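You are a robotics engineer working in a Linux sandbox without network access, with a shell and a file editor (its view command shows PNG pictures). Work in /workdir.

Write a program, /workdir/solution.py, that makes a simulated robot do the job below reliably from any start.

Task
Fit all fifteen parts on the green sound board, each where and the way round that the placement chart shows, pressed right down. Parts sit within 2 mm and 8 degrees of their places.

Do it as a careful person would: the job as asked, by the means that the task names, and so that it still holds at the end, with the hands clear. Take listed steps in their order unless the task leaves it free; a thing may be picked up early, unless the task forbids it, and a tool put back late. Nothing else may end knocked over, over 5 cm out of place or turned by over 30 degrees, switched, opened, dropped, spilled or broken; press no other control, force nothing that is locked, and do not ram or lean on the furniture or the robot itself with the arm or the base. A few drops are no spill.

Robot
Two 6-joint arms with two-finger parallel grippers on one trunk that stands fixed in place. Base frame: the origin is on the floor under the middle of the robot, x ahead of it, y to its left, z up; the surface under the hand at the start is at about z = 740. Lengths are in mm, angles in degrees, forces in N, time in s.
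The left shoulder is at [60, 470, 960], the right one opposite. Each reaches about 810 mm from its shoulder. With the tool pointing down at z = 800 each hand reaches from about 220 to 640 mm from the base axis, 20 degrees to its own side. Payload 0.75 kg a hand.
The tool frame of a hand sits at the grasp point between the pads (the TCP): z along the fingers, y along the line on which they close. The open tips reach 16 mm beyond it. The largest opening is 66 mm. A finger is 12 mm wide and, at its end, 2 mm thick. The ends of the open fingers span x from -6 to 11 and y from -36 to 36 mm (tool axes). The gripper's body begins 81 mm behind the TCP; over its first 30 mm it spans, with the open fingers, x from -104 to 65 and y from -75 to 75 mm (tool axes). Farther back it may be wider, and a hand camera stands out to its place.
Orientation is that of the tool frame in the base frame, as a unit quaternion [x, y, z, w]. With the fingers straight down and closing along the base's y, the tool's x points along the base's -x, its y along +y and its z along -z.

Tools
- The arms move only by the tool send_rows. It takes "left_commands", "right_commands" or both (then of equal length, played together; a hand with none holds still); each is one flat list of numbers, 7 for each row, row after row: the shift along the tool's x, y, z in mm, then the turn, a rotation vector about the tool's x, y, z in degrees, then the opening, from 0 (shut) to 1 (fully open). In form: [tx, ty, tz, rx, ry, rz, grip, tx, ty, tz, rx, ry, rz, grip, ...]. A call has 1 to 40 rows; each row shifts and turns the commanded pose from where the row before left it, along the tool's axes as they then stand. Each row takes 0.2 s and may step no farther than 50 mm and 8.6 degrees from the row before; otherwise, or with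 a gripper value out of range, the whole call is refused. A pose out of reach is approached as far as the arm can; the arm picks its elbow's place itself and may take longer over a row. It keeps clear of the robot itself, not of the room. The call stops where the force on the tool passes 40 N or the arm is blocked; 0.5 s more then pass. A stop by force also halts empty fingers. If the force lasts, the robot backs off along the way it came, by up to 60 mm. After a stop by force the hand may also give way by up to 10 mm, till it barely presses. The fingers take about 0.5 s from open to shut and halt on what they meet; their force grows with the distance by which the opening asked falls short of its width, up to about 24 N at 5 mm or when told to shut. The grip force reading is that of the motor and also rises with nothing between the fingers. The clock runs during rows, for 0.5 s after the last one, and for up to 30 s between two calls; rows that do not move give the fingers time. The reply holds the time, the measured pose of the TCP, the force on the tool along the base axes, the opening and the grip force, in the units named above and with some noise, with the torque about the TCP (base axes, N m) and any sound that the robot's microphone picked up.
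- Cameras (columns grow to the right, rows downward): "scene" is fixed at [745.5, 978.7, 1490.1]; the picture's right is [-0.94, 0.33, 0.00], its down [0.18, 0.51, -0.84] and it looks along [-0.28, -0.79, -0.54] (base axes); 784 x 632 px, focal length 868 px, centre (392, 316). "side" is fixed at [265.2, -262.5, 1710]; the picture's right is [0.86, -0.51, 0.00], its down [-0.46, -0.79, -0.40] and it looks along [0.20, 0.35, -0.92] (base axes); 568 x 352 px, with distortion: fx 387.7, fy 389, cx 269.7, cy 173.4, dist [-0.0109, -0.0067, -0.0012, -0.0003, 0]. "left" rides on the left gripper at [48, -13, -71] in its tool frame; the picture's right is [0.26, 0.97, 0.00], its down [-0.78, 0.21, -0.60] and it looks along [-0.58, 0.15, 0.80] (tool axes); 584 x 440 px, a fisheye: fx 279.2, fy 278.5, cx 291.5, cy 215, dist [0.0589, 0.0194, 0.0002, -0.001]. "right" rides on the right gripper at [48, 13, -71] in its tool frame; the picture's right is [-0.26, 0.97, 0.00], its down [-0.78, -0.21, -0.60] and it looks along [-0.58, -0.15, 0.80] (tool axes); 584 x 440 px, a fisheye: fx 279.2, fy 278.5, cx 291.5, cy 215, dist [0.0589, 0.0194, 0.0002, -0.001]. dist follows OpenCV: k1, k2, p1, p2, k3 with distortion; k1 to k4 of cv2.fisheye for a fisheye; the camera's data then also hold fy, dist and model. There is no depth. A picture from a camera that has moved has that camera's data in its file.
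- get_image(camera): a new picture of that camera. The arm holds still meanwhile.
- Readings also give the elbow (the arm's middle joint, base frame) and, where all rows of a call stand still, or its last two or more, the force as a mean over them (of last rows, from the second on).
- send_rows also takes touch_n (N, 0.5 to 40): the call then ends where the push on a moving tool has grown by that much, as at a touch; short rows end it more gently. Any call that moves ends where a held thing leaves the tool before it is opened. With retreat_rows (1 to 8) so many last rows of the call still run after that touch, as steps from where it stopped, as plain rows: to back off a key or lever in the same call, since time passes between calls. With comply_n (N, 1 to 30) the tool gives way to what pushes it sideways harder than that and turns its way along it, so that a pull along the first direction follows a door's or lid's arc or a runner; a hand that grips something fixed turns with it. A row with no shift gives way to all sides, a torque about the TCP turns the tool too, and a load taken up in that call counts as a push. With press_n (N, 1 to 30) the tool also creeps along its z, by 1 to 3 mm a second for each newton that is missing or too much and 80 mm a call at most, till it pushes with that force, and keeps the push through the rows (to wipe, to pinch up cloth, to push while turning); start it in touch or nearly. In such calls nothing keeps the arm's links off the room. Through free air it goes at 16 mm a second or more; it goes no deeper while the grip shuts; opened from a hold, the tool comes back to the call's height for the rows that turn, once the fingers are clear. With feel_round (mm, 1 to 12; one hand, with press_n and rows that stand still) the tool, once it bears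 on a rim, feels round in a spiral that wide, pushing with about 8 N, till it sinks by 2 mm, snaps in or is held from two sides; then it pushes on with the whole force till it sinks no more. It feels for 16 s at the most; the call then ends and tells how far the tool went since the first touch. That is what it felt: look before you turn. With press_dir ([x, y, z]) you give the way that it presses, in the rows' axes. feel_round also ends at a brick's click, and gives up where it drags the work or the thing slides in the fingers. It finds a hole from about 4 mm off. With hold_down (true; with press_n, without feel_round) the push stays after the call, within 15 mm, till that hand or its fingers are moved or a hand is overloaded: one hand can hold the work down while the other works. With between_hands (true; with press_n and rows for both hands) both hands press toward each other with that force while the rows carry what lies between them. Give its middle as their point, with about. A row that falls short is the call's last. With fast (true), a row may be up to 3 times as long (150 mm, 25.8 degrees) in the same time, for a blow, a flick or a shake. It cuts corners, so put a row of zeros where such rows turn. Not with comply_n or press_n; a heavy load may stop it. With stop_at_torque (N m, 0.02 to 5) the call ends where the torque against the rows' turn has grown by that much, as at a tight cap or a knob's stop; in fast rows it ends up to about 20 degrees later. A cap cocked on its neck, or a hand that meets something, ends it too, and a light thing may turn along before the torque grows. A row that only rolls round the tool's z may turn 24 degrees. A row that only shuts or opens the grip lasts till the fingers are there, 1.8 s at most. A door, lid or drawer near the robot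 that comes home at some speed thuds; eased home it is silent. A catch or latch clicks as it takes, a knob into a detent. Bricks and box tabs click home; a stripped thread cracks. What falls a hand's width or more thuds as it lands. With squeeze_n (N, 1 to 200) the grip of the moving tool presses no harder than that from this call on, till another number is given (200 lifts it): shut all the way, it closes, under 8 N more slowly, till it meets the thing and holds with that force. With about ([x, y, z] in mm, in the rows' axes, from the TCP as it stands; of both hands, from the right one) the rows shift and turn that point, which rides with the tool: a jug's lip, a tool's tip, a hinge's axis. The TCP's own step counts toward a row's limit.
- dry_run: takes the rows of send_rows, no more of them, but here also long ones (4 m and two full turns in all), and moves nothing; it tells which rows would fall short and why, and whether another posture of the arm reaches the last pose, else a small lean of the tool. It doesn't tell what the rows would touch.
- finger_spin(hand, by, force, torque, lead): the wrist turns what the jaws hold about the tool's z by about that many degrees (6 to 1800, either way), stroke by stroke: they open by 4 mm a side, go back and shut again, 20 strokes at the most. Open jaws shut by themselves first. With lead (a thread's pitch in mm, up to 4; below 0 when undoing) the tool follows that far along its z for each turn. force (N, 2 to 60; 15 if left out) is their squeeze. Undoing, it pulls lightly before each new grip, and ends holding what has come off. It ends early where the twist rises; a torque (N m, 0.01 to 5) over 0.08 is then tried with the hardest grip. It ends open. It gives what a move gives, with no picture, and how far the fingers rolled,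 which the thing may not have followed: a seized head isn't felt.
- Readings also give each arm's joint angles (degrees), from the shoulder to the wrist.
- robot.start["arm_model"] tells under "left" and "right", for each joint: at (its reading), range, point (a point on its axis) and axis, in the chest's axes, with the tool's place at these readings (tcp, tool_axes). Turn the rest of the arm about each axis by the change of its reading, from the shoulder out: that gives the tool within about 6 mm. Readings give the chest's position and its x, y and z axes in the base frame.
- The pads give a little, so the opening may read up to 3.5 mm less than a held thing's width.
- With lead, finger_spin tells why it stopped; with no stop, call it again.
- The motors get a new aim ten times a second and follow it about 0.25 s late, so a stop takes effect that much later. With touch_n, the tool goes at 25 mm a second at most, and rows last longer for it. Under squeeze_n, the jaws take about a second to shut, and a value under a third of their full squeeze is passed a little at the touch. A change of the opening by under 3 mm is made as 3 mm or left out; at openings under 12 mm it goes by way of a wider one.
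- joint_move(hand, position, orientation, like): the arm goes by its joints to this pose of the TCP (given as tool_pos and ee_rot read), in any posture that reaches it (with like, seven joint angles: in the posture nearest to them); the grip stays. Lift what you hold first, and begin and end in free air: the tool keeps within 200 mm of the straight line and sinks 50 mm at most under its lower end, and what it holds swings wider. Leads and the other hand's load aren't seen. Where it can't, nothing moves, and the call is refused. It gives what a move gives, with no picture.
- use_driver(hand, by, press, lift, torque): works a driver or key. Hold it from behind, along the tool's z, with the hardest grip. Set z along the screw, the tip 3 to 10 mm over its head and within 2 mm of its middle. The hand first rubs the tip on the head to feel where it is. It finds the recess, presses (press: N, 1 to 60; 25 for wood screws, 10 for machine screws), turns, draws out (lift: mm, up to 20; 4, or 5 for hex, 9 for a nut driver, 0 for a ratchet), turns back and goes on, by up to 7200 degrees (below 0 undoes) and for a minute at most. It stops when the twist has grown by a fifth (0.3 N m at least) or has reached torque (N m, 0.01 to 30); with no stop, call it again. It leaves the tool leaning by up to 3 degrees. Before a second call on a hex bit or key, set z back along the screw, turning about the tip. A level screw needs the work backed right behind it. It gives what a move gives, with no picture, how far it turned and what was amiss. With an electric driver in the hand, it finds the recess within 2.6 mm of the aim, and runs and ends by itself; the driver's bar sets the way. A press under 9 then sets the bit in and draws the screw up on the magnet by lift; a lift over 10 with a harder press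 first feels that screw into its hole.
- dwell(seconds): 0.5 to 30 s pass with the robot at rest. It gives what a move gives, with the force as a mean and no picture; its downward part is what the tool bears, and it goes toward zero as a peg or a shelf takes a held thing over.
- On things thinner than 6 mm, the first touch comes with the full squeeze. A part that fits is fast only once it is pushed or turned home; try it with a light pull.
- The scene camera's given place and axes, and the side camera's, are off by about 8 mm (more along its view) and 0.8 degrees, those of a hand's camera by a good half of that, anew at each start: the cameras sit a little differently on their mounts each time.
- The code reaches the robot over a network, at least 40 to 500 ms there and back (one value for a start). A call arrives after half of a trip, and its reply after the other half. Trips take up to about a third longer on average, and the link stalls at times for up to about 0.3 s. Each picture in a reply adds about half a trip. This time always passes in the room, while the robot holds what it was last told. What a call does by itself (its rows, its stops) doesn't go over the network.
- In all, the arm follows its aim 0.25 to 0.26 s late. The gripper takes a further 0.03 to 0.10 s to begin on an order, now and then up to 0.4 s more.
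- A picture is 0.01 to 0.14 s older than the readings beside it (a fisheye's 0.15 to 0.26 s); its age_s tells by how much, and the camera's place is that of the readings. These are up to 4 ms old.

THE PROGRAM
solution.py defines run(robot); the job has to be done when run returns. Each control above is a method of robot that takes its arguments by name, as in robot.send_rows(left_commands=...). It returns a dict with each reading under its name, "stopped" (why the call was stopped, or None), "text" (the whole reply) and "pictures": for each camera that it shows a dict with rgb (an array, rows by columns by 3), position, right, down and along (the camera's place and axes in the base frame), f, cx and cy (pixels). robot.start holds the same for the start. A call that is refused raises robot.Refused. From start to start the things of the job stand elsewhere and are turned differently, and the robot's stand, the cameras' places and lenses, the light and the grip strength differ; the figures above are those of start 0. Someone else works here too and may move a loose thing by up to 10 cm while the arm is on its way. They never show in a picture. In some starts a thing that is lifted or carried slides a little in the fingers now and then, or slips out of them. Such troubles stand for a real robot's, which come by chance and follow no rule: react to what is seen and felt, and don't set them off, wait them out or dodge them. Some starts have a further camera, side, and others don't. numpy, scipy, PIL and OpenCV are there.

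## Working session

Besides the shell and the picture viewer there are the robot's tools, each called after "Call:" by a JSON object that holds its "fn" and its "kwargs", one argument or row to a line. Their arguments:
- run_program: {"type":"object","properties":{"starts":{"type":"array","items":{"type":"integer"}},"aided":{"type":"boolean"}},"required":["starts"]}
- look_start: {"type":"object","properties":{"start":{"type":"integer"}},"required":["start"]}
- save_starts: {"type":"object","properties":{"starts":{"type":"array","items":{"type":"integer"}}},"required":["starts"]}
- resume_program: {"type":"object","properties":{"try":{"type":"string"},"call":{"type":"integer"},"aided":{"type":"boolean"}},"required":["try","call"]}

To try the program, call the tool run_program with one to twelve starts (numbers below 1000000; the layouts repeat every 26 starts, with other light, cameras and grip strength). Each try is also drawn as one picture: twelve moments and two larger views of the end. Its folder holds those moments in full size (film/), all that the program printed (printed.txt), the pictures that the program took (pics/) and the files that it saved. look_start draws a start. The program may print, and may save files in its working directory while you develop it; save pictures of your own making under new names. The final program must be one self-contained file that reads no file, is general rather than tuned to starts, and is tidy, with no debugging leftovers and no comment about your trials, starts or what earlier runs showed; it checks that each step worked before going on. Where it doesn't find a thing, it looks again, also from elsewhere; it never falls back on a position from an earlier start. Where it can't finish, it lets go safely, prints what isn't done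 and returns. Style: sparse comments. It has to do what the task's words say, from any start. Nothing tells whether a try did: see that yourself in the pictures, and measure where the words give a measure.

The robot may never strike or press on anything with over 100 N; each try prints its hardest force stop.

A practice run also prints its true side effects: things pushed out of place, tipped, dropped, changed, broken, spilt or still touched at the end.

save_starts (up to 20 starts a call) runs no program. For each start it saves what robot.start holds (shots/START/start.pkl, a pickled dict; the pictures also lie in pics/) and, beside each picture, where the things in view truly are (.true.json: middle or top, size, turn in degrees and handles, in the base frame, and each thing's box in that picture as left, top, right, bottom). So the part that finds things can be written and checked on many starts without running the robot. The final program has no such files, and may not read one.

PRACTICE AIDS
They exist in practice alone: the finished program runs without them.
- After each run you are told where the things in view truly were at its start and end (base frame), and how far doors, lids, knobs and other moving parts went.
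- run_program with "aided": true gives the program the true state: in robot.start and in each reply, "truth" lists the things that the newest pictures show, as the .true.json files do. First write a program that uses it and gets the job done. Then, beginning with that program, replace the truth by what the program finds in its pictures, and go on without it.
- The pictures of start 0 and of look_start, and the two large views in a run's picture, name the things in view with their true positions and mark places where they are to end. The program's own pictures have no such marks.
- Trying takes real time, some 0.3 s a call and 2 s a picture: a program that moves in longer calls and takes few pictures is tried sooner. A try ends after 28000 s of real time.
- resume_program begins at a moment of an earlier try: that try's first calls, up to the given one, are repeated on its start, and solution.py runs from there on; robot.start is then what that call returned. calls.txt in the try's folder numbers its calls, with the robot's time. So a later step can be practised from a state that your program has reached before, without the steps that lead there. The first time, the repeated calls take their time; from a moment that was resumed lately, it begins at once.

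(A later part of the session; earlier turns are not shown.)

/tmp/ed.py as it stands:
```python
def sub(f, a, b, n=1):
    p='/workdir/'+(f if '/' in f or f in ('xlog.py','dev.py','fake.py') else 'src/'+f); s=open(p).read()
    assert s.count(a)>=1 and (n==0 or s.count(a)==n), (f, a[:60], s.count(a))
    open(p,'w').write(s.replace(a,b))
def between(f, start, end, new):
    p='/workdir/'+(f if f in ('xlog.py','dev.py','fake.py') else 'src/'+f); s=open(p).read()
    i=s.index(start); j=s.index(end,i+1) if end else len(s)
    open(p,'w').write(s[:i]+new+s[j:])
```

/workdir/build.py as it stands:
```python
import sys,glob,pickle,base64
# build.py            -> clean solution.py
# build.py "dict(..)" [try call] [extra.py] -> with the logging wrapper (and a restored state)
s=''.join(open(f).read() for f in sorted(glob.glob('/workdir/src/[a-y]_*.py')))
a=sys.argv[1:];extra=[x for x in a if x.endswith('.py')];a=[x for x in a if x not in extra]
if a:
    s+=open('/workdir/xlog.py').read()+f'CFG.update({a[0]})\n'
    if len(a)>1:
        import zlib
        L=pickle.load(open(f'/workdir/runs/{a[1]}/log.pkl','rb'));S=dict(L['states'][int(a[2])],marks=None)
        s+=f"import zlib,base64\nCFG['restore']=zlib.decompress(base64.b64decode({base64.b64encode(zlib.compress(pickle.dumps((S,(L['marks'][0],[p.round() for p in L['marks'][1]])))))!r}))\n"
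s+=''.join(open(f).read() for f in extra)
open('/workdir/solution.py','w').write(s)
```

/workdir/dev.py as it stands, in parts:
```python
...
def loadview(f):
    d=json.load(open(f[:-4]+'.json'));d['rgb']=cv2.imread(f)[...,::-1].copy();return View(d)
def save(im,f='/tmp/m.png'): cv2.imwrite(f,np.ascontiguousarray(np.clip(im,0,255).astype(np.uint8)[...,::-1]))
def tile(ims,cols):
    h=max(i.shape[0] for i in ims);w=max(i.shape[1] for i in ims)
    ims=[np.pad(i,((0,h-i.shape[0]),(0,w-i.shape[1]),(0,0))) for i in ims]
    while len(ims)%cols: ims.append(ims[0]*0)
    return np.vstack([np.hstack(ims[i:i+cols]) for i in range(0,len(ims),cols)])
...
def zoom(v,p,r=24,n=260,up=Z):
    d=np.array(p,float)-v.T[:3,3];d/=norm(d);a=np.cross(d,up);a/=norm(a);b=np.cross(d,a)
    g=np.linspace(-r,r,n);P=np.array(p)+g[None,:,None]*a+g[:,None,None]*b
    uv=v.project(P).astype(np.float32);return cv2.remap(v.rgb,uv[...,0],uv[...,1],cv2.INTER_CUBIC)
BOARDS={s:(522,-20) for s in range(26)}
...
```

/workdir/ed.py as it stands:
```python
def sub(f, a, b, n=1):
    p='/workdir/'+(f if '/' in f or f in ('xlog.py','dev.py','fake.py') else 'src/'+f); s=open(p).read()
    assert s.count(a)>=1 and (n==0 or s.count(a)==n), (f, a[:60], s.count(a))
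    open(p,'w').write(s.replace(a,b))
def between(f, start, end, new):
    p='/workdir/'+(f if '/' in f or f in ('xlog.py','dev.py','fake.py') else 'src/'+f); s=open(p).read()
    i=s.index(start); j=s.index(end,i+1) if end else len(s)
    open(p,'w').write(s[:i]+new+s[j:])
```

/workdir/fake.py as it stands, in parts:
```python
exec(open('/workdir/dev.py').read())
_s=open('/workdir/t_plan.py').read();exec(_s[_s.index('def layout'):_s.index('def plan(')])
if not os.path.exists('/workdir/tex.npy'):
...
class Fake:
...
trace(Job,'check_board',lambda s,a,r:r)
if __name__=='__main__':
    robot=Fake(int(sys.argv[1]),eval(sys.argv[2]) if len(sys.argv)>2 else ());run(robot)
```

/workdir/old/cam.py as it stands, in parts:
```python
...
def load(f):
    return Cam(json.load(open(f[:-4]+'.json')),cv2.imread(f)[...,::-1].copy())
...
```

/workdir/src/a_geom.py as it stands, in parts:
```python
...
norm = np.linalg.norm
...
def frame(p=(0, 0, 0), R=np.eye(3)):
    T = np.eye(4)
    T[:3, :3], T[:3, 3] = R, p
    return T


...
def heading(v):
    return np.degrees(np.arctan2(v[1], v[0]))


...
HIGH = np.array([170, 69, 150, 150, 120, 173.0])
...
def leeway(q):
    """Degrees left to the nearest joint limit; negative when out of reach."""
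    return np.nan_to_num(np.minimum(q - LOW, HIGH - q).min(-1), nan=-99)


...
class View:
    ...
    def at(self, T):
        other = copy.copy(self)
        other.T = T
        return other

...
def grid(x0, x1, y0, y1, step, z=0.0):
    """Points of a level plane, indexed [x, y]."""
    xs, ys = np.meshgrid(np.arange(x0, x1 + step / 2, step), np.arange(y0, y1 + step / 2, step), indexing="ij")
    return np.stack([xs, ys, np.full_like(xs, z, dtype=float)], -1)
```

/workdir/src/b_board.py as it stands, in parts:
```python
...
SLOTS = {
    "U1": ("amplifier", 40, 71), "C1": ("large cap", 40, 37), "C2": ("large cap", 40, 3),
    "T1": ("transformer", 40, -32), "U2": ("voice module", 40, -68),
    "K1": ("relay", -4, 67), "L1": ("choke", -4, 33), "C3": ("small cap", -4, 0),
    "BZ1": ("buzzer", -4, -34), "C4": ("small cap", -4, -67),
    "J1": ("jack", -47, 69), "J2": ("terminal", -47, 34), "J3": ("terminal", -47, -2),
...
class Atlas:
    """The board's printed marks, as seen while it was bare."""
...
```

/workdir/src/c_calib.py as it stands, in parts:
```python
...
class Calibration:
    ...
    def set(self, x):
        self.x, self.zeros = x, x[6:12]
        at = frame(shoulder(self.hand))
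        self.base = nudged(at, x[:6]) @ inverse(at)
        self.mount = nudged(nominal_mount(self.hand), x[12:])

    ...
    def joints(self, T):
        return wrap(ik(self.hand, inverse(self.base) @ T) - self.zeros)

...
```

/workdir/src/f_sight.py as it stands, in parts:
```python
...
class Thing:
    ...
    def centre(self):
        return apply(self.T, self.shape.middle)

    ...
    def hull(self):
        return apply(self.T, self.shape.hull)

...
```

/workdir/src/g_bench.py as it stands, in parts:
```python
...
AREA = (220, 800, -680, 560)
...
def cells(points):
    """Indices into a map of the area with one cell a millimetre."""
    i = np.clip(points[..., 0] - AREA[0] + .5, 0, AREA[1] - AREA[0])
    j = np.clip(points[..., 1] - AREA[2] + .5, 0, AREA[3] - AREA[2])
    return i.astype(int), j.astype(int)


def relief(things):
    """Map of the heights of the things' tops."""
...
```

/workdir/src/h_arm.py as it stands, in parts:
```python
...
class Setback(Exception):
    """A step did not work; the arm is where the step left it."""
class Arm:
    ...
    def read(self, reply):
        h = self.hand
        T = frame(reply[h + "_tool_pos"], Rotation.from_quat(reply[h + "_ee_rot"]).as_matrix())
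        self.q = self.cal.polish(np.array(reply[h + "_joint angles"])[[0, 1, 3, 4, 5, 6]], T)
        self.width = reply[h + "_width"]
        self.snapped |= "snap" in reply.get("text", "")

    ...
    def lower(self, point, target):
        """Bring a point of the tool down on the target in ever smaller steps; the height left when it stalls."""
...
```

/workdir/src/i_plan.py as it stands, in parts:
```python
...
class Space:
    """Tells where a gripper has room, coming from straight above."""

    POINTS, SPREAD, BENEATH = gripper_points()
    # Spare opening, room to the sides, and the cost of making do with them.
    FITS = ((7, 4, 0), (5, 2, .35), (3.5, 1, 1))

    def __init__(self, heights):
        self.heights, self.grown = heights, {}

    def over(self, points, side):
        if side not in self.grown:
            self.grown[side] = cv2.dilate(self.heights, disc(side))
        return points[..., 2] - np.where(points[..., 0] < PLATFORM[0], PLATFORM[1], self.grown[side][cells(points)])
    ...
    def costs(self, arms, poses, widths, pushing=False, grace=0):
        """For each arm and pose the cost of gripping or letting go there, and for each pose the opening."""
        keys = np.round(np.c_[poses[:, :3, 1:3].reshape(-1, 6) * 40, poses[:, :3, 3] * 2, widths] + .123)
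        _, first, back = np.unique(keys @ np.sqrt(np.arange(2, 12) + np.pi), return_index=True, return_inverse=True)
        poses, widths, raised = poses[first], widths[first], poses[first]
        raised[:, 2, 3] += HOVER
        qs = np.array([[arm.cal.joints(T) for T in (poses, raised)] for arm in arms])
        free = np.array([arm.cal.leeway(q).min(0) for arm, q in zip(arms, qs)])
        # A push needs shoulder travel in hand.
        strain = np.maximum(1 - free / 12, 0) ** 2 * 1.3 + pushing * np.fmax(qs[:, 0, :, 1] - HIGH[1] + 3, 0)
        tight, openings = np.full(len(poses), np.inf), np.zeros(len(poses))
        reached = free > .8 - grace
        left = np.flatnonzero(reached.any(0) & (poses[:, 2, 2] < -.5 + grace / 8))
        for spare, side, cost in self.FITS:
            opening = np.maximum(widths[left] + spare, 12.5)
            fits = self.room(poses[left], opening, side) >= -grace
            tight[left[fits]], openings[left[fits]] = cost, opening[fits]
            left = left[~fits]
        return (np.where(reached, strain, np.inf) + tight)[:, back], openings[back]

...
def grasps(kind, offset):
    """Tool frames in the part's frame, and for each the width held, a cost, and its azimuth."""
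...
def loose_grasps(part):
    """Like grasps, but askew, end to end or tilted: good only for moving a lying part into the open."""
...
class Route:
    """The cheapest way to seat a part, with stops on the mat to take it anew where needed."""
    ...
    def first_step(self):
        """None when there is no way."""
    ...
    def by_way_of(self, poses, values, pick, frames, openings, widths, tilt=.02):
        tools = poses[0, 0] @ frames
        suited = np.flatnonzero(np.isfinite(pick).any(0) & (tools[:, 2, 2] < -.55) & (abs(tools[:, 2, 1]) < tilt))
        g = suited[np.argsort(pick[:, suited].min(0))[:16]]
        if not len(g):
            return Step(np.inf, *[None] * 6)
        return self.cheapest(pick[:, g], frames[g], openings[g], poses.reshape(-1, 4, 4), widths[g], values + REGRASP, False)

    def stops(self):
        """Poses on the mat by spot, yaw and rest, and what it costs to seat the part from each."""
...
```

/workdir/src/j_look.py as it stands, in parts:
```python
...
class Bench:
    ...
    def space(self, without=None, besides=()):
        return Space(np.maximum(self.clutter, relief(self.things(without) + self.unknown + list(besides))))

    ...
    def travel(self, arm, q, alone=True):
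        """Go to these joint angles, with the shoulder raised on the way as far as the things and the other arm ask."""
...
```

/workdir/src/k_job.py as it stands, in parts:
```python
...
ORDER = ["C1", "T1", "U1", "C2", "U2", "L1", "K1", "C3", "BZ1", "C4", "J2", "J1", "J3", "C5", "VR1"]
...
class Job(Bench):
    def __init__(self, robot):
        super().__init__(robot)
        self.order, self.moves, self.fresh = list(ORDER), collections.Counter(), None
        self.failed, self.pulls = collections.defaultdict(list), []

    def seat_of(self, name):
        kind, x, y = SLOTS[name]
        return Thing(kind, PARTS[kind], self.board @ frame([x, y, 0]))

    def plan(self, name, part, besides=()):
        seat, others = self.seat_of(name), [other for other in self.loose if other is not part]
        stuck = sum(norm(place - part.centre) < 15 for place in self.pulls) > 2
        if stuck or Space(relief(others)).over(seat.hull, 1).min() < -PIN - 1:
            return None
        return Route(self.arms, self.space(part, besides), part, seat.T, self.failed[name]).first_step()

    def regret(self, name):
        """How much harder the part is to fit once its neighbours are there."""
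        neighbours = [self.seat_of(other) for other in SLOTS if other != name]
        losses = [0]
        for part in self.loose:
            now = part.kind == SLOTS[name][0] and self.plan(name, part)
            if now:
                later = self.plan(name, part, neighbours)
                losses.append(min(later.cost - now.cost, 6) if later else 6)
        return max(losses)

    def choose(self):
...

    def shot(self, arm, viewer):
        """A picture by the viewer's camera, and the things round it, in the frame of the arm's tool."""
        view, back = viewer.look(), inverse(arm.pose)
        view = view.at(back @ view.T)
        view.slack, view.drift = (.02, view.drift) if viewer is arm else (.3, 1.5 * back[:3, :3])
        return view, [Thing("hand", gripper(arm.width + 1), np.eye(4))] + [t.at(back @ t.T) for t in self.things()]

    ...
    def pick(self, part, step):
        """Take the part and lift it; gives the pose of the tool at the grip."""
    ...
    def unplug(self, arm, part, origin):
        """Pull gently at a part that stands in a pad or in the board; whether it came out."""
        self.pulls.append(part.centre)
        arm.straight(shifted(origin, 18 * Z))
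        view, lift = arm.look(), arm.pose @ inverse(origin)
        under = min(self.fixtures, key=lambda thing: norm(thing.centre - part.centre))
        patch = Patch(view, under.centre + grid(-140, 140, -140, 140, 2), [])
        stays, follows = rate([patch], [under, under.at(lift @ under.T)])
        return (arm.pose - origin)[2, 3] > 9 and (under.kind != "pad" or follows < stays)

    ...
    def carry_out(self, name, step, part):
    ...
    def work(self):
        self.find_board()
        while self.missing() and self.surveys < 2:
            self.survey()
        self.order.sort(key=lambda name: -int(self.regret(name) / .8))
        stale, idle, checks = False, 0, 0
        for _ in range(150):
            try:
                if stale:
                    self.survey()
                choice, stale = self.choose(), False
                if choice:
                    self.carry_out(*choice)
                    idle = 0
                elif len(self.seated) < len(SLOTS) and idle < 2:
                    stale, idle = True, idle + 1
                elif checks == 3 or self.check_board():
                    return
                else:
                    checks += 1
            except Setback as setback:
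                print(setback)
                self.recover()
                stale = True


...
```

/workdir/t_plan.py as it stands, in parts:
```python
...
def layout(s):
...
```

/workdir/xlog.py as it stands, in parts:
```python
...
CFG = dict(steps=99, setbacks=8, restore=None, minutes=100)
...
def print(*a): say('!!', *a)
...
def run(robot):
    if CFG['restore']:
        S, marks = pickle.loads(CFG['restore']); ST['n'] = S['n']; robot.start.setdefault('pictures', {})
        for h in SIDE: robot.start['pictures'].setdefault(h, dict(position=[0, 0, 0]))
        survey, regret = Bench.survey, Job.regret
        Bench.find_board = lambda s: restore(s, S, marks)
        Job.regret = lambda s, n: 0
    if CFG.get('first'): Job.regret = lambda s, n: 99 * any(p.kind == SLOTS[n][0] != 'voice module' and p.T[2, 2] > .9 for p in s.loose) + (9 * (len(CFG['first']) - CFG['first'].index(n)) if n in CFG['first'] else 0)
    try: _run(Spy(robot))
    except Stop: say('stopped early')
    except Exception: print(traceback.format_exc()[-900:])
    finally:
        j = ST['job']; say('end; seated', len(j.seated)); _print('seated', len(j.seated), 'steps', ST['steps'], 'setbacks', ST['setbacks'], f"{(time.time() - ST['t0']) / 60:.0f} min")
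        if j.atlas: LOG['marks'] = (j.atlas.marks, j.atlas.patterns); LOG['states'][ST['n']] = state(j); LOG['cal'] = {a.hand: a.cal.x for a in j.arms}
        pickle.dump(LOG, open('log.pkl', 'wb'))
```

```bash
cd /workdir && export OMP_NUM_THREADS=1 && cat t_plan.py && cat > t_fake.py <<'E'
import sys;sys.argv=['x'];__name__='x';exec(open('/workdir/fake.py').read())
robot=Fake(2,{3:'slide',7:'drop'});j=Job(robot);j.board=robot.B;j.fixtures=robot.fixed[:3];j.loose=[p.at(p.T) for p in robot.parts];j.clutter=layout(2)[3]
j.atlas=Atlas.__new__(Atlas);j.atlas.marks,j.atlas.patterns=pickle.load(open('/workdir/runs/024_start2/log.pkl','rb'))['marks']
j.find_board=lambda:0;j.regret=lambda n:0;sv=j.survey;j.surveys=2;j.order=['U2','C1','T1']
ap=j.approach;seen=set()
def approach(arm,seat):
    if seat.kind not in seen: seen.add(seat.kind);raise Setback('test')
    return ap(arm,seat)
j.approach=approach
j.work();print(j.seated.keys())
E
time timeout 560 python t_fake.py 2>&1 | tail -40 | cut -c1-170
```

```text
exec(open('/workdir/dev.py').read())
class FA:
    def __init__(s,h): s.hand=h;s.cal=Calibration(h)
arms=[FA('left'),FA('right')]
ORDER=sys.argv[1].split(',')
def layout(s):
    b=np.r_[BOARDS[s],754.];B=frame(b)
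    fixed=[Thing('holder',HOLDER,B)]+[Thing('pad',PAD,frame([b[0],b[1]+d,740])) for d in (190,-190)]
    H=relief(fixed);parts=[]
    for t in truths(s):
        if t['name'] not in KIND: continue
        k=KIND[t['name']];p=np.array(t['centre']);sh=PARTS[k]
        if t['tilt']<45: R=rz(t['yaw']+90);T=frame(p-R@sh.middle,R)
        else:
            roll=90 if k in ROUND or k=='jack' else 180 if k in('terminal','amplifier') else 0
            hd=t['yaw']+(180 if roll==90 else -90)
            if t['tilt']>108:
                hd=max((hd,hd+180),key=lambda a:H[cells(p-rz(a)@X*11)]);R=rz(hd)@ry(t['tilt']-90)@lying(k,roll);T=frame(p-R@sh.middle,R)
            else:
                R=rz(hd)@lying(k,roll);T=frame(p-R@sh.middle,R);T[2,3]=resting(k,R,np.r_[p[:2],740]).T[2,3]
        parts.append(Thing(k,sh,T))
    P=grid(*AREA,1);d=np.minimum(P[...,0]-b[0]-145,215-abs(P[...,1]-b[1]));O=np.where(d>0,765+2.2*d,740)
    d=np.minimum(P[...,1]-b[1]-385,95-abs(P[...,0]-b[0]));O=np.maximum(O,np.where(d>0,np.minimum(765+2.2*d,850),740))
    return B,fixed,parts,O.astype(np.float32)
def plan(space,p,seat): return Route(arms,space,p,seat).first_step()
for s in map(int,sys.argv[2:]):
    B,fixed,parts,O=layout(s);todo=list(ORDER);out=[];t0=time.time();steps=0
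    seats={n:Thing(k,PARTS[k],B@frame([x,y,0])) for n,(k,x,y) in SLOTS.items()}
    def pl(p,name,extra=()): return plan(Space(np.maximum(O,relief(fixed+[q for q in parts if q is not p]+list(extra)))),p,seats[name].T)
    def regret(name):
        r=0
        for p in parts:
            if p.kind==SLOTS[name][0]:
                a,b=pl(p,name),pl(p,name,[t for n,t in seats.items() if n!=name])
                if a: r=max(r,min(b.cost-a.cost,6) if b else 6)
        return r
    todo.sort(key=lambda n:-int(regret(n)/.8));t1=time.time()
    while todo:
        for name in todo:
            opts=[(st,p) for p in parts if p.kind==SLOTS[name][0] for st in [pl(p,name)] if st]
            if opts: break
        else: break
        st,p=min(opts,key=lambda o:o[0].cost);txt=f'{name}:{st.cost:.1f}'
        for n in range(6):
            T=p.T@st.grasp;txt+=st.arm.hand[0] if abs(st.grasp[2,1])<.01 and abs(T[2,1])<.02 else st.arm.hand[0].upper();steps+=1;p.T=st.goal
            if st.last: break
            st=pl(p,name)
            if not st: txt+='!!';break
        parts.remove(p);fixed.append(p);todo.remove(name)
        if n>0 and (txt!=txt[:3]+txt[3:].lower() or n>2 or not st) or st.cost>1.2: out.append(txt)
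    print(s,'LEFT' if todo else 'ok',[(n,[(p.centre-B[:3,3]).round().tolist() for p in parts if p.kind==SLOTS[n][0]]) for n in todo] or '',steps,f'{t1-t0:.0f}+{time.time()-t1:.0f}s',' '.join(out),flush=True)
the voice module is stuck
survey ({}, 1) 12s sim 56 calls 22 pics 10
test: laying it aside
carry_out ('U2', 'right', np.float64(0.2), True) 7s sim 116 calls 47 pics 15
   [fake] snap voice module [ 39.1 -70.5  -1.3] 0 2.8
carry_out ('U2', 'right', np.float64(0.1), True) 10s sim 192 calls 86 pics 21
carry_out ('C1', 'left', np.float64(4.0), False) 1s sim 233 calls 107 pics 22
carry_out ('C1', 'right', np.float64(2.0), False) 1s sim 279 calls 128 pics 23
test: laying it aside
carry_out ('C1', 'left', np.float64(0.0), True) 10s sim 337 calls 153 pics 27
the left arm stopped: lost
inspect (array([336.,  58., 746.]), ('large cap', np.float64(0.6))) 11s sim 407 calls 177 pics 39
survey ({}, 3) 23s sim 407 calls 177 pics 39
carry_out ('C1', 'left', np.float64(4.0), False) 2s sim 448 calls 198 pics 40
carry_out ('C1', 'right', np.float64(2.0), False) 1s sim 493 calls 219 pics 41
   [fake] snap large cap [38.3 38.4 -1.7] 0 2.3
carry_out ('C1', 'left', np.float64(0.0), True) 9s sim 557 calls 246 pics 46
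test: laying it aside
carry_out ('T1', 'right', np.float64(1.8), True) 5s sim 623 calls 271 pics 50
   [fake] snap transformer [ 37.7 -33.5  -0.6] 0 2.9
carry_out ('T1', 'right', np.float64(0.4), True) 5s sim 693 calls 299 pics 55
survey ({}, 0) 9s sim 723 calls 308 pics 63
survey ({}, 6) 11s sim 760 calls 318 pics 71
check_board True 7s sim 782 calls 323 pics 75
dict_keys(['U2', 'C1', 'T1'])
real	2m14.355s
user	2m12.276s
sys	0m2.669s
```

```bash
cd /workdir && export OMP_NUM_THREADS=1 && cat > /tmp/t.py <<'E'
import sys;sys.argv=['x'];__name__='x';exec(open('/workdir/fake.py').read())
robot=Fake(2,{});j=Job(robot);j.board=robot.B;j.fixtures=robot.fixed[:3];j.loose=[p.at(p.T) for p in robot.parts];j.clutter=layout(2)[3]
j.order=['U2'];_r=rate
def rate(p,t):
    r=_r(p,t)
    if t[0].kind=='pad': print('pad',r,t[1].centre-t[0].centre);save(p[0].rgb);raise SystemExit
    return r
for a in j.arms: j.travel(a,a.REST,False)
j.carry_out(*j.choose())
E
python /tmp/t.py 2>&1 | tail -5; (python t_plan.py C1,T1,U1,C2,U2,L1,K1,C3,BZ1,C4,J2,J1,J3,C5,VR1 1 2 4 5 6 7 9 10 11 > /tmp/p1.txt &  python t_plan.py C1,T1,U1,C2,U2,L1,K1,C3,BZ1,C4,J2,J1,J3,C5,VR1 12 14 15 18 19 20 21 22 24 > /tmp/p2.txt; wait) & sleep 540; cat /tmp/p1.txt /tmp/p2.txt
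```

```text
pad [-12247.33 -12060.64] [ 0.23  0.24 18.58]
1 ok  26 28+15s VR1:5.6Rr J2:6.5lllr J3:6.8rllr
2 ok  33 42+25s BZ1:2.6R C3:4.3Lr C4:4.6Lr J2:6.8llrl J3:7.4lrlr
4 ok  27 28+15s J3:10.7Rrlr C4:3.6Rr C5:4.2Rr
5 LEFT [('U1', [[-186.0, -95.0, -7.0]]), ('K1', [[-145.0, 47.0, -6.0]])] 27 43+32s L1:3.9Rr VR1:3.4Rr
6 ok  26 28+16s C4:3.6Rr J3:7.8rllr VR1:3.2Rr
7 ok  28 28+15s C5:5.5Rr K1:3.1Lr J1:3.7Rr J3:7.3lrlr
9 LEFT [('J1', [[155.0, -150.0, -9.0]])] 29 34+25s C2:7.1Rrlr U1:5.5rlr VR1:6.2Rr
10 LEFT [('J3', [[122.0, 243.0, -5.0]])] 30 53+35s C1:7.6Llrl U1:9.9Rlrl C4:4.8Lr J2:8.6Rllr
11 ok  30 46+23s VR1:6.0Rr J3:7.2rrlr U1:7.5Rrlr J1:4.3Rr
12 LEFT [('U1', [[95.0, 30.0, -7.0]])] 27 35+32s BZ1:1.7l C2:6.1lr J3:7.5Lllr
14 ok  36 41+31s T1:1.4r L1:3.1Rl C2:10.1rllr K1:5.6Ll C3:6.3lllr J1:7.8Rrrl C5:1.7r
15 ok  28 23+14s C2:5.7rr L1:3.7Rl J2:6.5llrl J3:6.6llrr
18 LEFT [('L1', [[184.0, -205.0, -6.0]])] 29 48+28s C2:8.4Rr C4:3.2Rr J3:6.5lllr C5:3.9Rr
19 ok  29 32+18s T1:3.7Rr BZ1:3.1Lr J3:8.7Rllr
20 LEFT [('C4', [[129.0, 39.0, -7.0]])] 24 40+29s C2:4.2Rr
21 ok  30 28+18s L1:1.3r C5:3.4Rr
22 ok  29 35+19s U1:6.0rllr C2:3.1Rr
```

```bash
cd /workdir && export OMP_NUM_THREADS=1 && tail -1 /tmp/p2.txt; sed -n '/^def leeway/,/^$/p;/^def leaning/,/^$/p' src/a_geom.py; grep -n -A4 "def leeway" src/c_calib.py; cat > t_far.py <<'E'
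import sys;a=sys.argv;sys.argv=['x','C1'];exec(open('/workdir/t_plan.py').read())
def report(space,T,w,tag):
    for arm in arms:
        q=arm.cal.joints(T);lw=np.nan_to_num(arm.cal.leeway(q),nan=-99);ok=lw>-12
        if not ok.any(): continue
        room=np.full(len(T),-99.);room[ok]=space.room(T[ok],np.maximum(w[ok]+3.5,12.5),1)
        for name,key in (('leeway|room',np.where(room>=0,lw,-99)),('room|leeway',np.where(lw>.8,room,-99)),('mix',np.minimum(lw,room))):
            k=key.argmax()
            if key[k]>-99: print('  ',tag,arm.hand,name,f'lw {lw[k]:.1f} room {room[k]:.1f} lean {np.degrees(np.arccos(-T[k,2,2])):.0f} az {heading(T[k,:3,2]):.0f} w {w[k]:.0f}',q[k].round())
if __name__=='__main__':
  B,fixed,parts,O=layout(5)
  for n in ('U1','K1','C1','C2'):
    k,x,y=SLOTS[n];fr,w,_,_=grasps(k,0);print(5,n);report(Space(np.maximum(O,relief(fixed))),B@frame([x,y,0])@fr,w,'seat')
  for s,p0 in ((9,(155,-150)),(10,(122,243)),(12,(95,30)),(18,(184,-205)),(20,(129,39))):
    B,fixed,parts,O=layout(s);p=min(parts,key=lambda p:norm((p.centre-B[:3,3])[:2]-p0));print(s,p.kind,p.centre.round(),'axis',heading(p.T[:3,2]).round(),p.T[2,2].round(2))
    fr,w,_=loose_grasps(p);report(Space(np.maximum(O,relief(fixed))),p.T@fr,w,'pick')
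E
python t_far.py; python - <<'E'
exec(open('/workdir/dev.py').read())
ims=[]
for s in (9,10,12,18,20,5):
    fs=glob.glob(f'shots/{s}/pics/*scene.png');v=loadview(fs[0]);b=np.r_[BOARDS[s],754]
    p0={9:(155,-150),10:(122,243),12:(95,30),18:(184,-205),20:(129,39),5:(40,70)}[s]
    fs=glob.glob(f'shots/{s}/pics/*side.png')
    if fs: v=loadview(fs[0])
    ims.append(zoom(v,b+np.r_[p0,-8],r=130,n=330))
save(tile(ims,3))
E
```

```text
24 ok  29 49+20s K1:3.1Lr C4:3.6Rr J3:6.6lrlr
def leaning(azimuth, lean, camera_up=False):
    """Tool axes that point down and lean toward the azimuth, the camera beneath or on top."""
    return rz(azimuth) @ ry(180 - lean) @ rz(180 * camera_up)

def leeway(q):
    """Degrees left to the nearest joint limit; negative when out of reach."""
    return np.nan_to_num(np.minimum(q - LOW, HIGH - q).min(-1), nan=-99)

33:    def leeway(self, q):
34-        return np.minimum(leeway(q), leeway(q + self.zeros * np.eye(6)[4]))
35-
36-    def polish(self, q0, T):
37-        """Joint angles near the coarse readings q0 that give the finer pose reading T."""
5 U1
   seat left leeway|room lw -10.9 room 1.7 lean 60 az 0 w 24 [ 52.  80.  24. -62.  50.  83.]
   seat left mix lw -10.9 room 1.7 lean 60 az 0 w 24 [ 52.  80.  24. -62.  50.  83.]
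   seat right mix lw -12.0 room -15.5 lean 60 az 0 w 24 [ 52.  81.  23. -62.  51. -97.]
5 K1
   seat left leeway|room lw -1.5 room 1.0 lean 52 az 0 w 19 [ 54.  70.  41. -58.  49.  86.]
   seat left mix lw -1.5 room 1.0 lean 52 az 0 w 19 [ 54.  70.  41. -58.  49.  86.]
   seat right leeway|room lw 0.2 room 1.0 lean 52 az 0 w 19 [ 54.  69.  44. -59.  48.  88.]
   seat right mix lw 0.2 room 1.0 lean 52 az 0 w 19 [ 54.  69.  44. -59.  48.  88.]
5 C1
   seat left leeway|room lw -0.0 room 2.2 lean 60 az -30 w 20 [ 46.  69.  47. -70.  15.  77.]
   seat left mix lw -0.0 room 2.2 lean 60 az -30 w 20 [ 46.  69.  47. -70.  15.  77.]
   seat right leeway|room lw 9.4 room 12.2 lean 45 az 45 w 20 [ 37.  60.  58.  19.  19. 156.]
   seat right room|leeway lw 1.8 room 12.2 lean 38 az 15 w 18 [ 43.  67.  38. -25.  43.  42.]
   seat right mix lw 9.4 room 12.2 lean 45 az 45 w 20 [ 37.  60.  58.  19.  19. 156.]
5 C2
   seat left leeway|room lw -6.5 room 2.2 lean 60 az -45 w 20 [44. 75. 33.  5. 11. -5.]
   seat left mix lw -6.5 room 2.2 lean 60 az -45 w 20 [44. 75. 33.  5. 11. -5.]
   seat right leeway|room lw 11.9 room 8.0 lean 52 az 15 w 18 [ 43.  57.  68. -73.  22. -90.]
   seat right room|leeway lw 9.0 room 12.2 lean 38 az 15 w 18 [ 41.  60.  53. -28.  35.  44.]
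   seat right mix lw 11.9 room 12.1 lean 52 az 15 w 18 [ 43.  57.  67. -71.  23.  88.]
9 jack [ 727. -270.  745.] axis -174.0 0.0
   pick right room|leeway lw 9.5 room -23.1 lean 51 az -2 w 18 [ 23.  60.  66. -72.  20.  75.]
   pick right mix lw 9.5 room -23.1 lean 51 az -2 w 18 [ 23.  60.  66. -72.  20.  75.]
10 terminal [644. 223. 749.] axis 89.0 -0.33
   pick left leeway|room lw 18.4 room 5.4 lean 30 az -28 w 25 [ 21.  51.  73.   7.  27. 147.]
   pick left room|leeway lw 5.8 room 8.2 lean 28 az -76 w 20 [ 15.  63.  46.  28.  60. -74.]
   pick left mix lw 11.4 room 8.2 lean 28 az -61 w 23 [ 16.  58.  58.  27.  47. -60.]
12 amplifier [617.  10. 747.] axis 50.0 -0.26
   pick left leeway|room lw -0.2 room 0.5 lean 41 az -37 w 40 [40. 69. 40. -4. 30. 22.]
   pick left room|leeway lw 1.2 room -2.0 lean 41 az -37 w 40 [40. 68. 43. -5. 29. 22.]
   pick left mix lw -0.2 room 0.5 lean 41 az -37 w 40 [40. 69. 40. -4. 30. 22.]
   pick right leeway|room lw -4.0 room 1.7 lean 41 az 32 w 36 [ 43.  73.  31. -13.  36.  34.]
   pick right room|leeway lw 1.0 room -6.0 lean 51 az 28 w 36 [ 45.  68.  48. -41.  19.  63.]
   pick right mix lw -2.2 room -1.7 lean 41 az 32 w 36 [ 43.  71.  35. -13.  34.  35.]
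18 choke [ 706. -225.  748.] axis 60.0 0.0
   pick right room|leeway lw 5.3 room -61.6 lean 41 az 46 w 15 [ 15.  64.  52.  39.  34. -77.]
   pick right mix lw -2.5 room -57.2 lean 41 az 61 w 19 [ 12.  72.  36.  40.  51. -88.]
20 small cap [651. -81. 747.] axis -12.0 0.0
   pick right leeway|room lw 3.4 room 1.2 lean 40 az 18 w 22 [  37.   66.   48.  -24.   30. -144.]
   pick right room|leeway lw 1.7 room 1.2 lean 40 az 18 w 22 [ 37.  67.  44. -23.  32.  34.]
   pick right mix lw 1.7 room 1.2 lean 40 az 18 w 22 [ 37.  67.  44. -23.  32.  34.]
```

View /tmp/m.png

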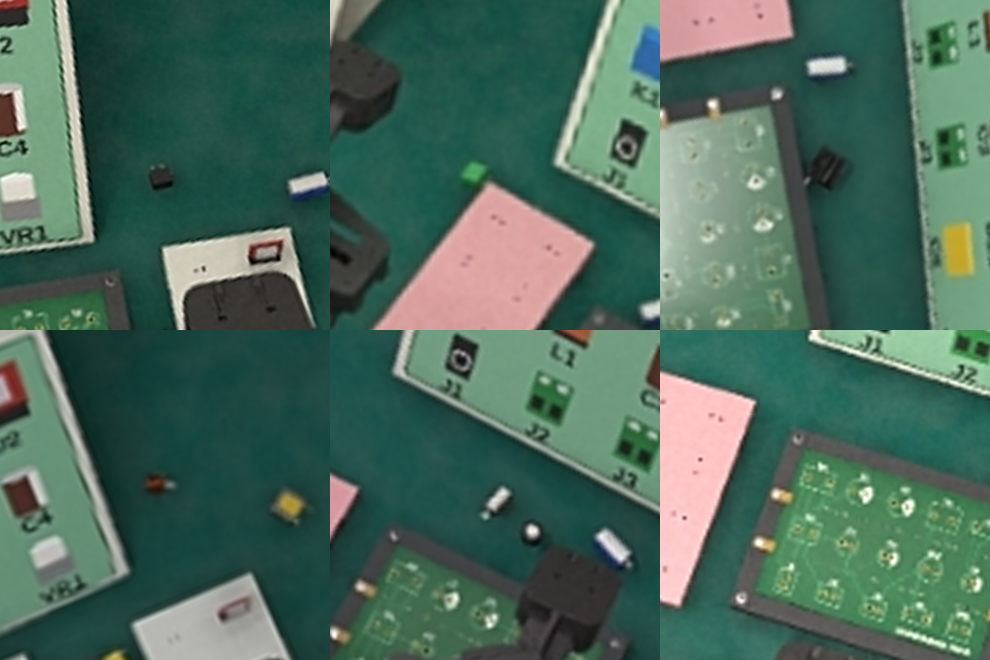

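```bash
cd /workdir && export OMP_NUM_THREADS=1 && python - <<'E'
exec(open('/workdir/ed.py').read())
K,I,F='src/k_job.py','src/i_plan.py','src/f_sight.py'
sub(I,'''    # Spare opening, room to the sides, and the cost of making do with them.
    FITS = ((7, 4, 0), (5, 2, .35), (3.5, 1, 1))''','''    # Spare opening, room to the sides and beneath, and the cost of making do with them.
    FITS = ((7, 4, 0, 0), (5, 2, 0, .35), (3.5, 1, 0, 1), (3.5, 1, -1.2, 3.5))''')
sub(I,'''        strain = np.maximum(1 - free / 12, 0) ** 2 * 1.3 + pushing * np.fmax(qs[:, 0, :, 1] - HIGH[1] + 3, 0)
''','''        strain = np.maximum(1 - free / 12, 0) ** 2 * 1.3 + 3 * np.maximum(.8 - free, 0)
        strain += pushing * 1.5 * np.fmax(qs[:, 0, :, 1] - HIGH[1] + 3, 0)
''')
sub(I,'reached = free > .8 - grace','reached = free > -.4')
sub(I,'for spare, side, cost in self.FITS:','for spare, side, beneath, cost in self.FITS:')
sub(I,'side) >= -grace','side) >= beneath - grace / 2')
between(K,'    def regret(self','    def shot(self','''    def regret(self, part):
        """How much harder the part is to fit once all the others are there."""
        name = next(name for name in ORDER[::-1] if SLOTS[name][0] == part.kind)
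        now, later = (self.plan(name, part, [self.seat_of(other) for other in others if other != name])
                      for others in ([], SLOTS))
        return 7 if not now else min(later.cost - now.cost, 6) if later else 6

    def rank(self):
        """Put first the parts that the others would shut in."""
        self.urgency = {part: max(int(self.regret(part) / .8), 0) for part in self.loose}
        self.order.sort(key=lambda name: -max([0] + [u for part, u in self.urgency.items() if part.kind == SLOTS[name][0]]))

    def choose(self):
        for name in self.order:
            if name not in self.seated and self.moves[name] < 14:
                steps = [(self.plan(name, part), part) for part in self.loose if part.kind == SLOTS[name][0]]
                steps = [(step, part) for step, part in steps if step]
                if steps:
                    return name, *min(steps, key=lambda s: s[0].cost - 2 * self.urgency.get(s[1], 0))
        return None

''')
sub(K,'self.failed, self.pulls = collections.defaultdict(list), []','self.failed, self.pulls, self.urgency = collections.defaultdict(list), [], {}')
sub(K,'        self.order.sort(key=lambda name: -int(self.regret(name) / .8))\n','        self.rank()\n')
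sub(K,'or follows < stays)','or follows < stays + .04 * abs(stays))')
s=open('t_plan.py').read()
s=s[:s.index('def plan(')]+'''
def job(s):
    B,fixed,parts,O=layout(s)
    for p in parts:
        if O[cells(p.centre)]>741: O[norm(grid(*AREA,1)[...,:2]-p.centre[:2],axis=-1)<60]=740
    j=Job.__new__(Job);j.arms=arms;j.board=B;j.fixtures=fixed;j.loose=parts;j.unknown=[];j.seated={};j.clutter=O
    j.order,j.moves,j.failed,j.pulls,j.urgency=list(ORDER),collections.Counter(),collections.defaultdict(list),[],{}
    return j
def simulate(j,s):
    t0=time.time();j.rank();t1=time.time();out=collections.defaultdict(str);steps=0;B=j.board
    while True:
        c=j.choose()
        if not c: break
        name,st,p=c;T=p.T@st.grasp;j.moves[name]+=1;steps+=1
        if not out[name]: out[name]=f'{st.cost:.1f}'
        out[name]+=st.arm.hand[0] if abs(st.grasp[2,1])<.01 and abs(T[2,1])<.02 else st.arm.hand[0].upper()
        q2=st.arm.cal.joints(T)[1]
        if q2>67: out[name]+=f'({q2:.0f})'
        j.loose.remove(p)
        if st.last:
            j.seated[name]=p.at(st.goal);q2=st.arm.cal.joints(st.goal@st.grasp)[1]
            if q2>65 or st.cost>1.5: out[name]+=f'[{q2:.0f},{st.cost:.1f}]'
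        else: j.loose.append(p.at(st.goal))
    todo=[n for n in SLOTS if n not in j.seated]
    print(s,'LEFT' if todo else 'ok',todo and (todo,[(p.kind,(p.centre-B[:3,3]).round().tolist()) for p in j.loose]) or '',steps,f'{t1-t0:.0f}+{time.time()-t1:.0f}s',' '.join(f'{n}:{t}' if len(t)>5 or t!=t.lower() else n for n,t in out.items()),flush=True)
for s in map(int,sys.argv[1:]): simulate(job(s),s)
'''
s=s.replace("ORDER=sys.argv[1].split(',')\n","");open('t_plan.py','w').write(s)
s=open('fake.py').read();print([l[:150] for l in s.split('\n') if 't_plan' in l])
sub('xlog.py',"Job.regret = lambda s, n: 0","Job.rank = lambda s: 0")
s=open('xlog.py').read();s='\n'.join("    if CFG.get('first'): Job.rank = lambda s: s.order.sort(key=lambda n: (CFG['first'] + [n]).index(n))" if "CFG.get('first')" in l else l for l in s.split('\n'));open('xlog.py','w').write(s)
E
(python t_plan.py 9 10 12 > /tmp/p1.txt &  python t_plan.py 20 14 18 > /tmp/p2.txt; wait); cat /tmp/p1.txt /tmp/p2.txt
```

```text
["_s=open('/workdir/t_plan.py').read();exec(_s[_s.index('def layout'):_s.index('def plan(')])"]
9 ok  28 25+25s BZ1 J1 C1:4.7rrr T1 C2:6.8Rr K1 U1:5.5rlr[66,1.4] U2 L1 C3 C4 J2:4.5rlr J3:4.9llr C5 VR1:6.2Rr
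10 LEFT (['J3'], [('terminal', [122.0, 243.0, -5.0])]) 30 32+66s J2:8.6Rlll C1:7.6Llll C2:4.0rlr T1 U1:9.9Rlrl U2 L1 K1 C3 BZ1 C4:4.8Lr J1 C5 VR1
12 ok  33 25+32s U1:13.9L(69)rll C1:4.2rlr T1 C2:7.3Lrlr BZ1:1.7l[65,1.7] U2 L1 K1 C3 C4 J2:4.5lrl J1 J3:7.5Lllr C5 VR1
20 LEFT (['C4'], [('small cap', [129.0, 39.0, -7.0])]) 24 28+93s C3 J1 T1 C1 U1:4.5rlr C2:4.2Rr U2 L1:3.9Rr K1 BZ1 J2:4.5llr J3:4.6rlr C5 VR1
14 ok  36 28+49s T1:1.6r[66,1.6] L1:3.1Rl C1:4.4lrl U1:5.2rrl[65,1.1] C2:10.1rllr[65,1.1] U2 K1:5.6Ll C3:6.3lllr BZ1 C4 J2:4.7lrl J1:7.8Rrrl J3:5.1llr C5:1.7r[55,1.7] VR1
18 ok  33 31+35s K1 T1 C1:4.0rll U1:4.5rll C2:9.2Rllr U2 L1:3.5Rl C3 BZ1 C4:3.2Rr J2:4.6llr J1 J3:6.5lllr C5:3.9Rr VR1
```

```bash
cd /workdir && export OMP_NUM_THREADS=1 && sed -i "s/_s.index('def plan(')/_s.index('def job(')/" fake.py && cat > /tmp/t.py <<'E'
import sys;sys.argv=['x'];exec(open('/workdir/t_plan.py').read())
for s,p0,name in ((10,(122,243),'J3'),(20,(129,39),'C4')):
    j=job(s);p=min(j.loose,key=lambda p:norm((p.centre-j.board[:3,3])[:2]-p0))
    print(s,[(q.kind,(q.centre-p.centre).round()) for q in j.loose if 0<norm(q.centre-p.centre)<70],p.hull[:,2].min(),j.clutter[cells(p.centre+X*np.arange(0,40,5)[:,None])])
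    for keep in (j.loose,[p]):
        j.loose=keep;R=Route(arms,j.space(p),p,j.seat_of(name).T);fr,w,fees=loose_grasps(p);pick,op=R.space.costs(arms,p.T@fr,w)
        poses,values=R.stops();r=(poses[0,0,:,2,:3]@p.T[2,:3]).argmax();tools=poses[0,0,r]@fr;ok=np.isfinite(pick).any(0)
        print(' pick',R.pick.min(),pick.min(),ok.sum(),'suited',(ok&(tools[:,2,2]<-.55)&(abs(tools[:,2,1])<.45)).sum(),'values',values[...,r].min(),'r',r,poses[0,0,r,2,:3],p.T[2,:3],R.first_step() and R.first_step().cost)
E
python /tmp/t.py
```

```text
10 [] 739.687884773151 [740. 740. 740. 740. 740. 740. 740. 740.]
 pick inf 0.0 781 suited 719 values 4.556590285378433 r 2 [ 1. -0.  0.] [ 0.95 -0.   -0.33] None
 pick inf 0.0 781 suited 719 values 4.515114302519901 r 2 [ 1. -0.  0.] [ 0.95 -0.   -0.33] None
20 [('buzzer', array([-11., -38.,   2.]))] 740.0 [740.  740.  740.  740.  773.8 784.8 795.8 806.8]
 pick inf inf 0 suited 0 values 0.09785824397094411 r 6 [-0. -1.  0.] [-0. -1.  0.] None
 pick inf 0.664724124683033 8 suited 8 values 0.09734401230228469 r 6 [-0. -1.  0.] [-0. -1.  0.] 4.880853226945826
```

```bash
cd /workdir && export OMP_NUM_THREADS=1 && python - <<'E'
exec(open('/workdir/ed.py').read())
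K,I='src/k_job.py','src/i_plan.py'
sub(I,'''        g = suited[np.argsort(''','''        suited = suited[self.space.room(tools[suited], widths[suited] + 3.5, 1) > -1.2]
        g = suited[np.argsort(''')
between(K,'    def rank(self','    def choose(self','''    def rank(self):
        """Put first the parts that the others would shut in, and what shuts parts in now."""
        regrets = {part: self.regret(part) for part in self.loose}
        shut_in = [part.centre for part, regret in regrets.items() if regret == 7]
        self.urgency = {part: 9 if any(norm(place - part.centre) < 70 for place in shut_in) else max(int(regret / .8), 0)
                        for part, regret in regrets.items()}
        self.order.sort(key=lambda name: -max([0] + [u for part, u in self.urgency.items() if part.kind == SLOTS[name][0]]))

''')
E
(python t_plan.py 10 > /tmp/p1.txt &  python t_plan.py 20 > /tmp/p2.txt; wait); cat /tmp/p1.txt /tmp/p2.txt; python build.py "dict(steps=70,setbacks=10,verbose=1,minutes=125)" && python -c "import solution"
```

```text
10 LEFT (['J3'], [('terminal', [-155.0, 11.0, -8.0])]) 44 32+44s C1:7.6Llll C2:4.0rlr T1 U1:9.9Rlrl U2 L1 K1 C3 BZ1 C4:4.8Lr J2:8.3Lllr J1 J3:8.9Rrrrrrrrrrrrrr C5 VR1
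20 LEFT (['J3'], [('terminal', [-155.0, 81.0, -8.0])]) 38 27+34s C3 BZ1 C4:5.0Rr J1 T1 C1 U1:4.5rlr C2:4.2Rr U2 L1:3.9Rr K1 J2:6.5rlrr J3:6.5rrrrrrrrrrrrrr C5 VR1
```

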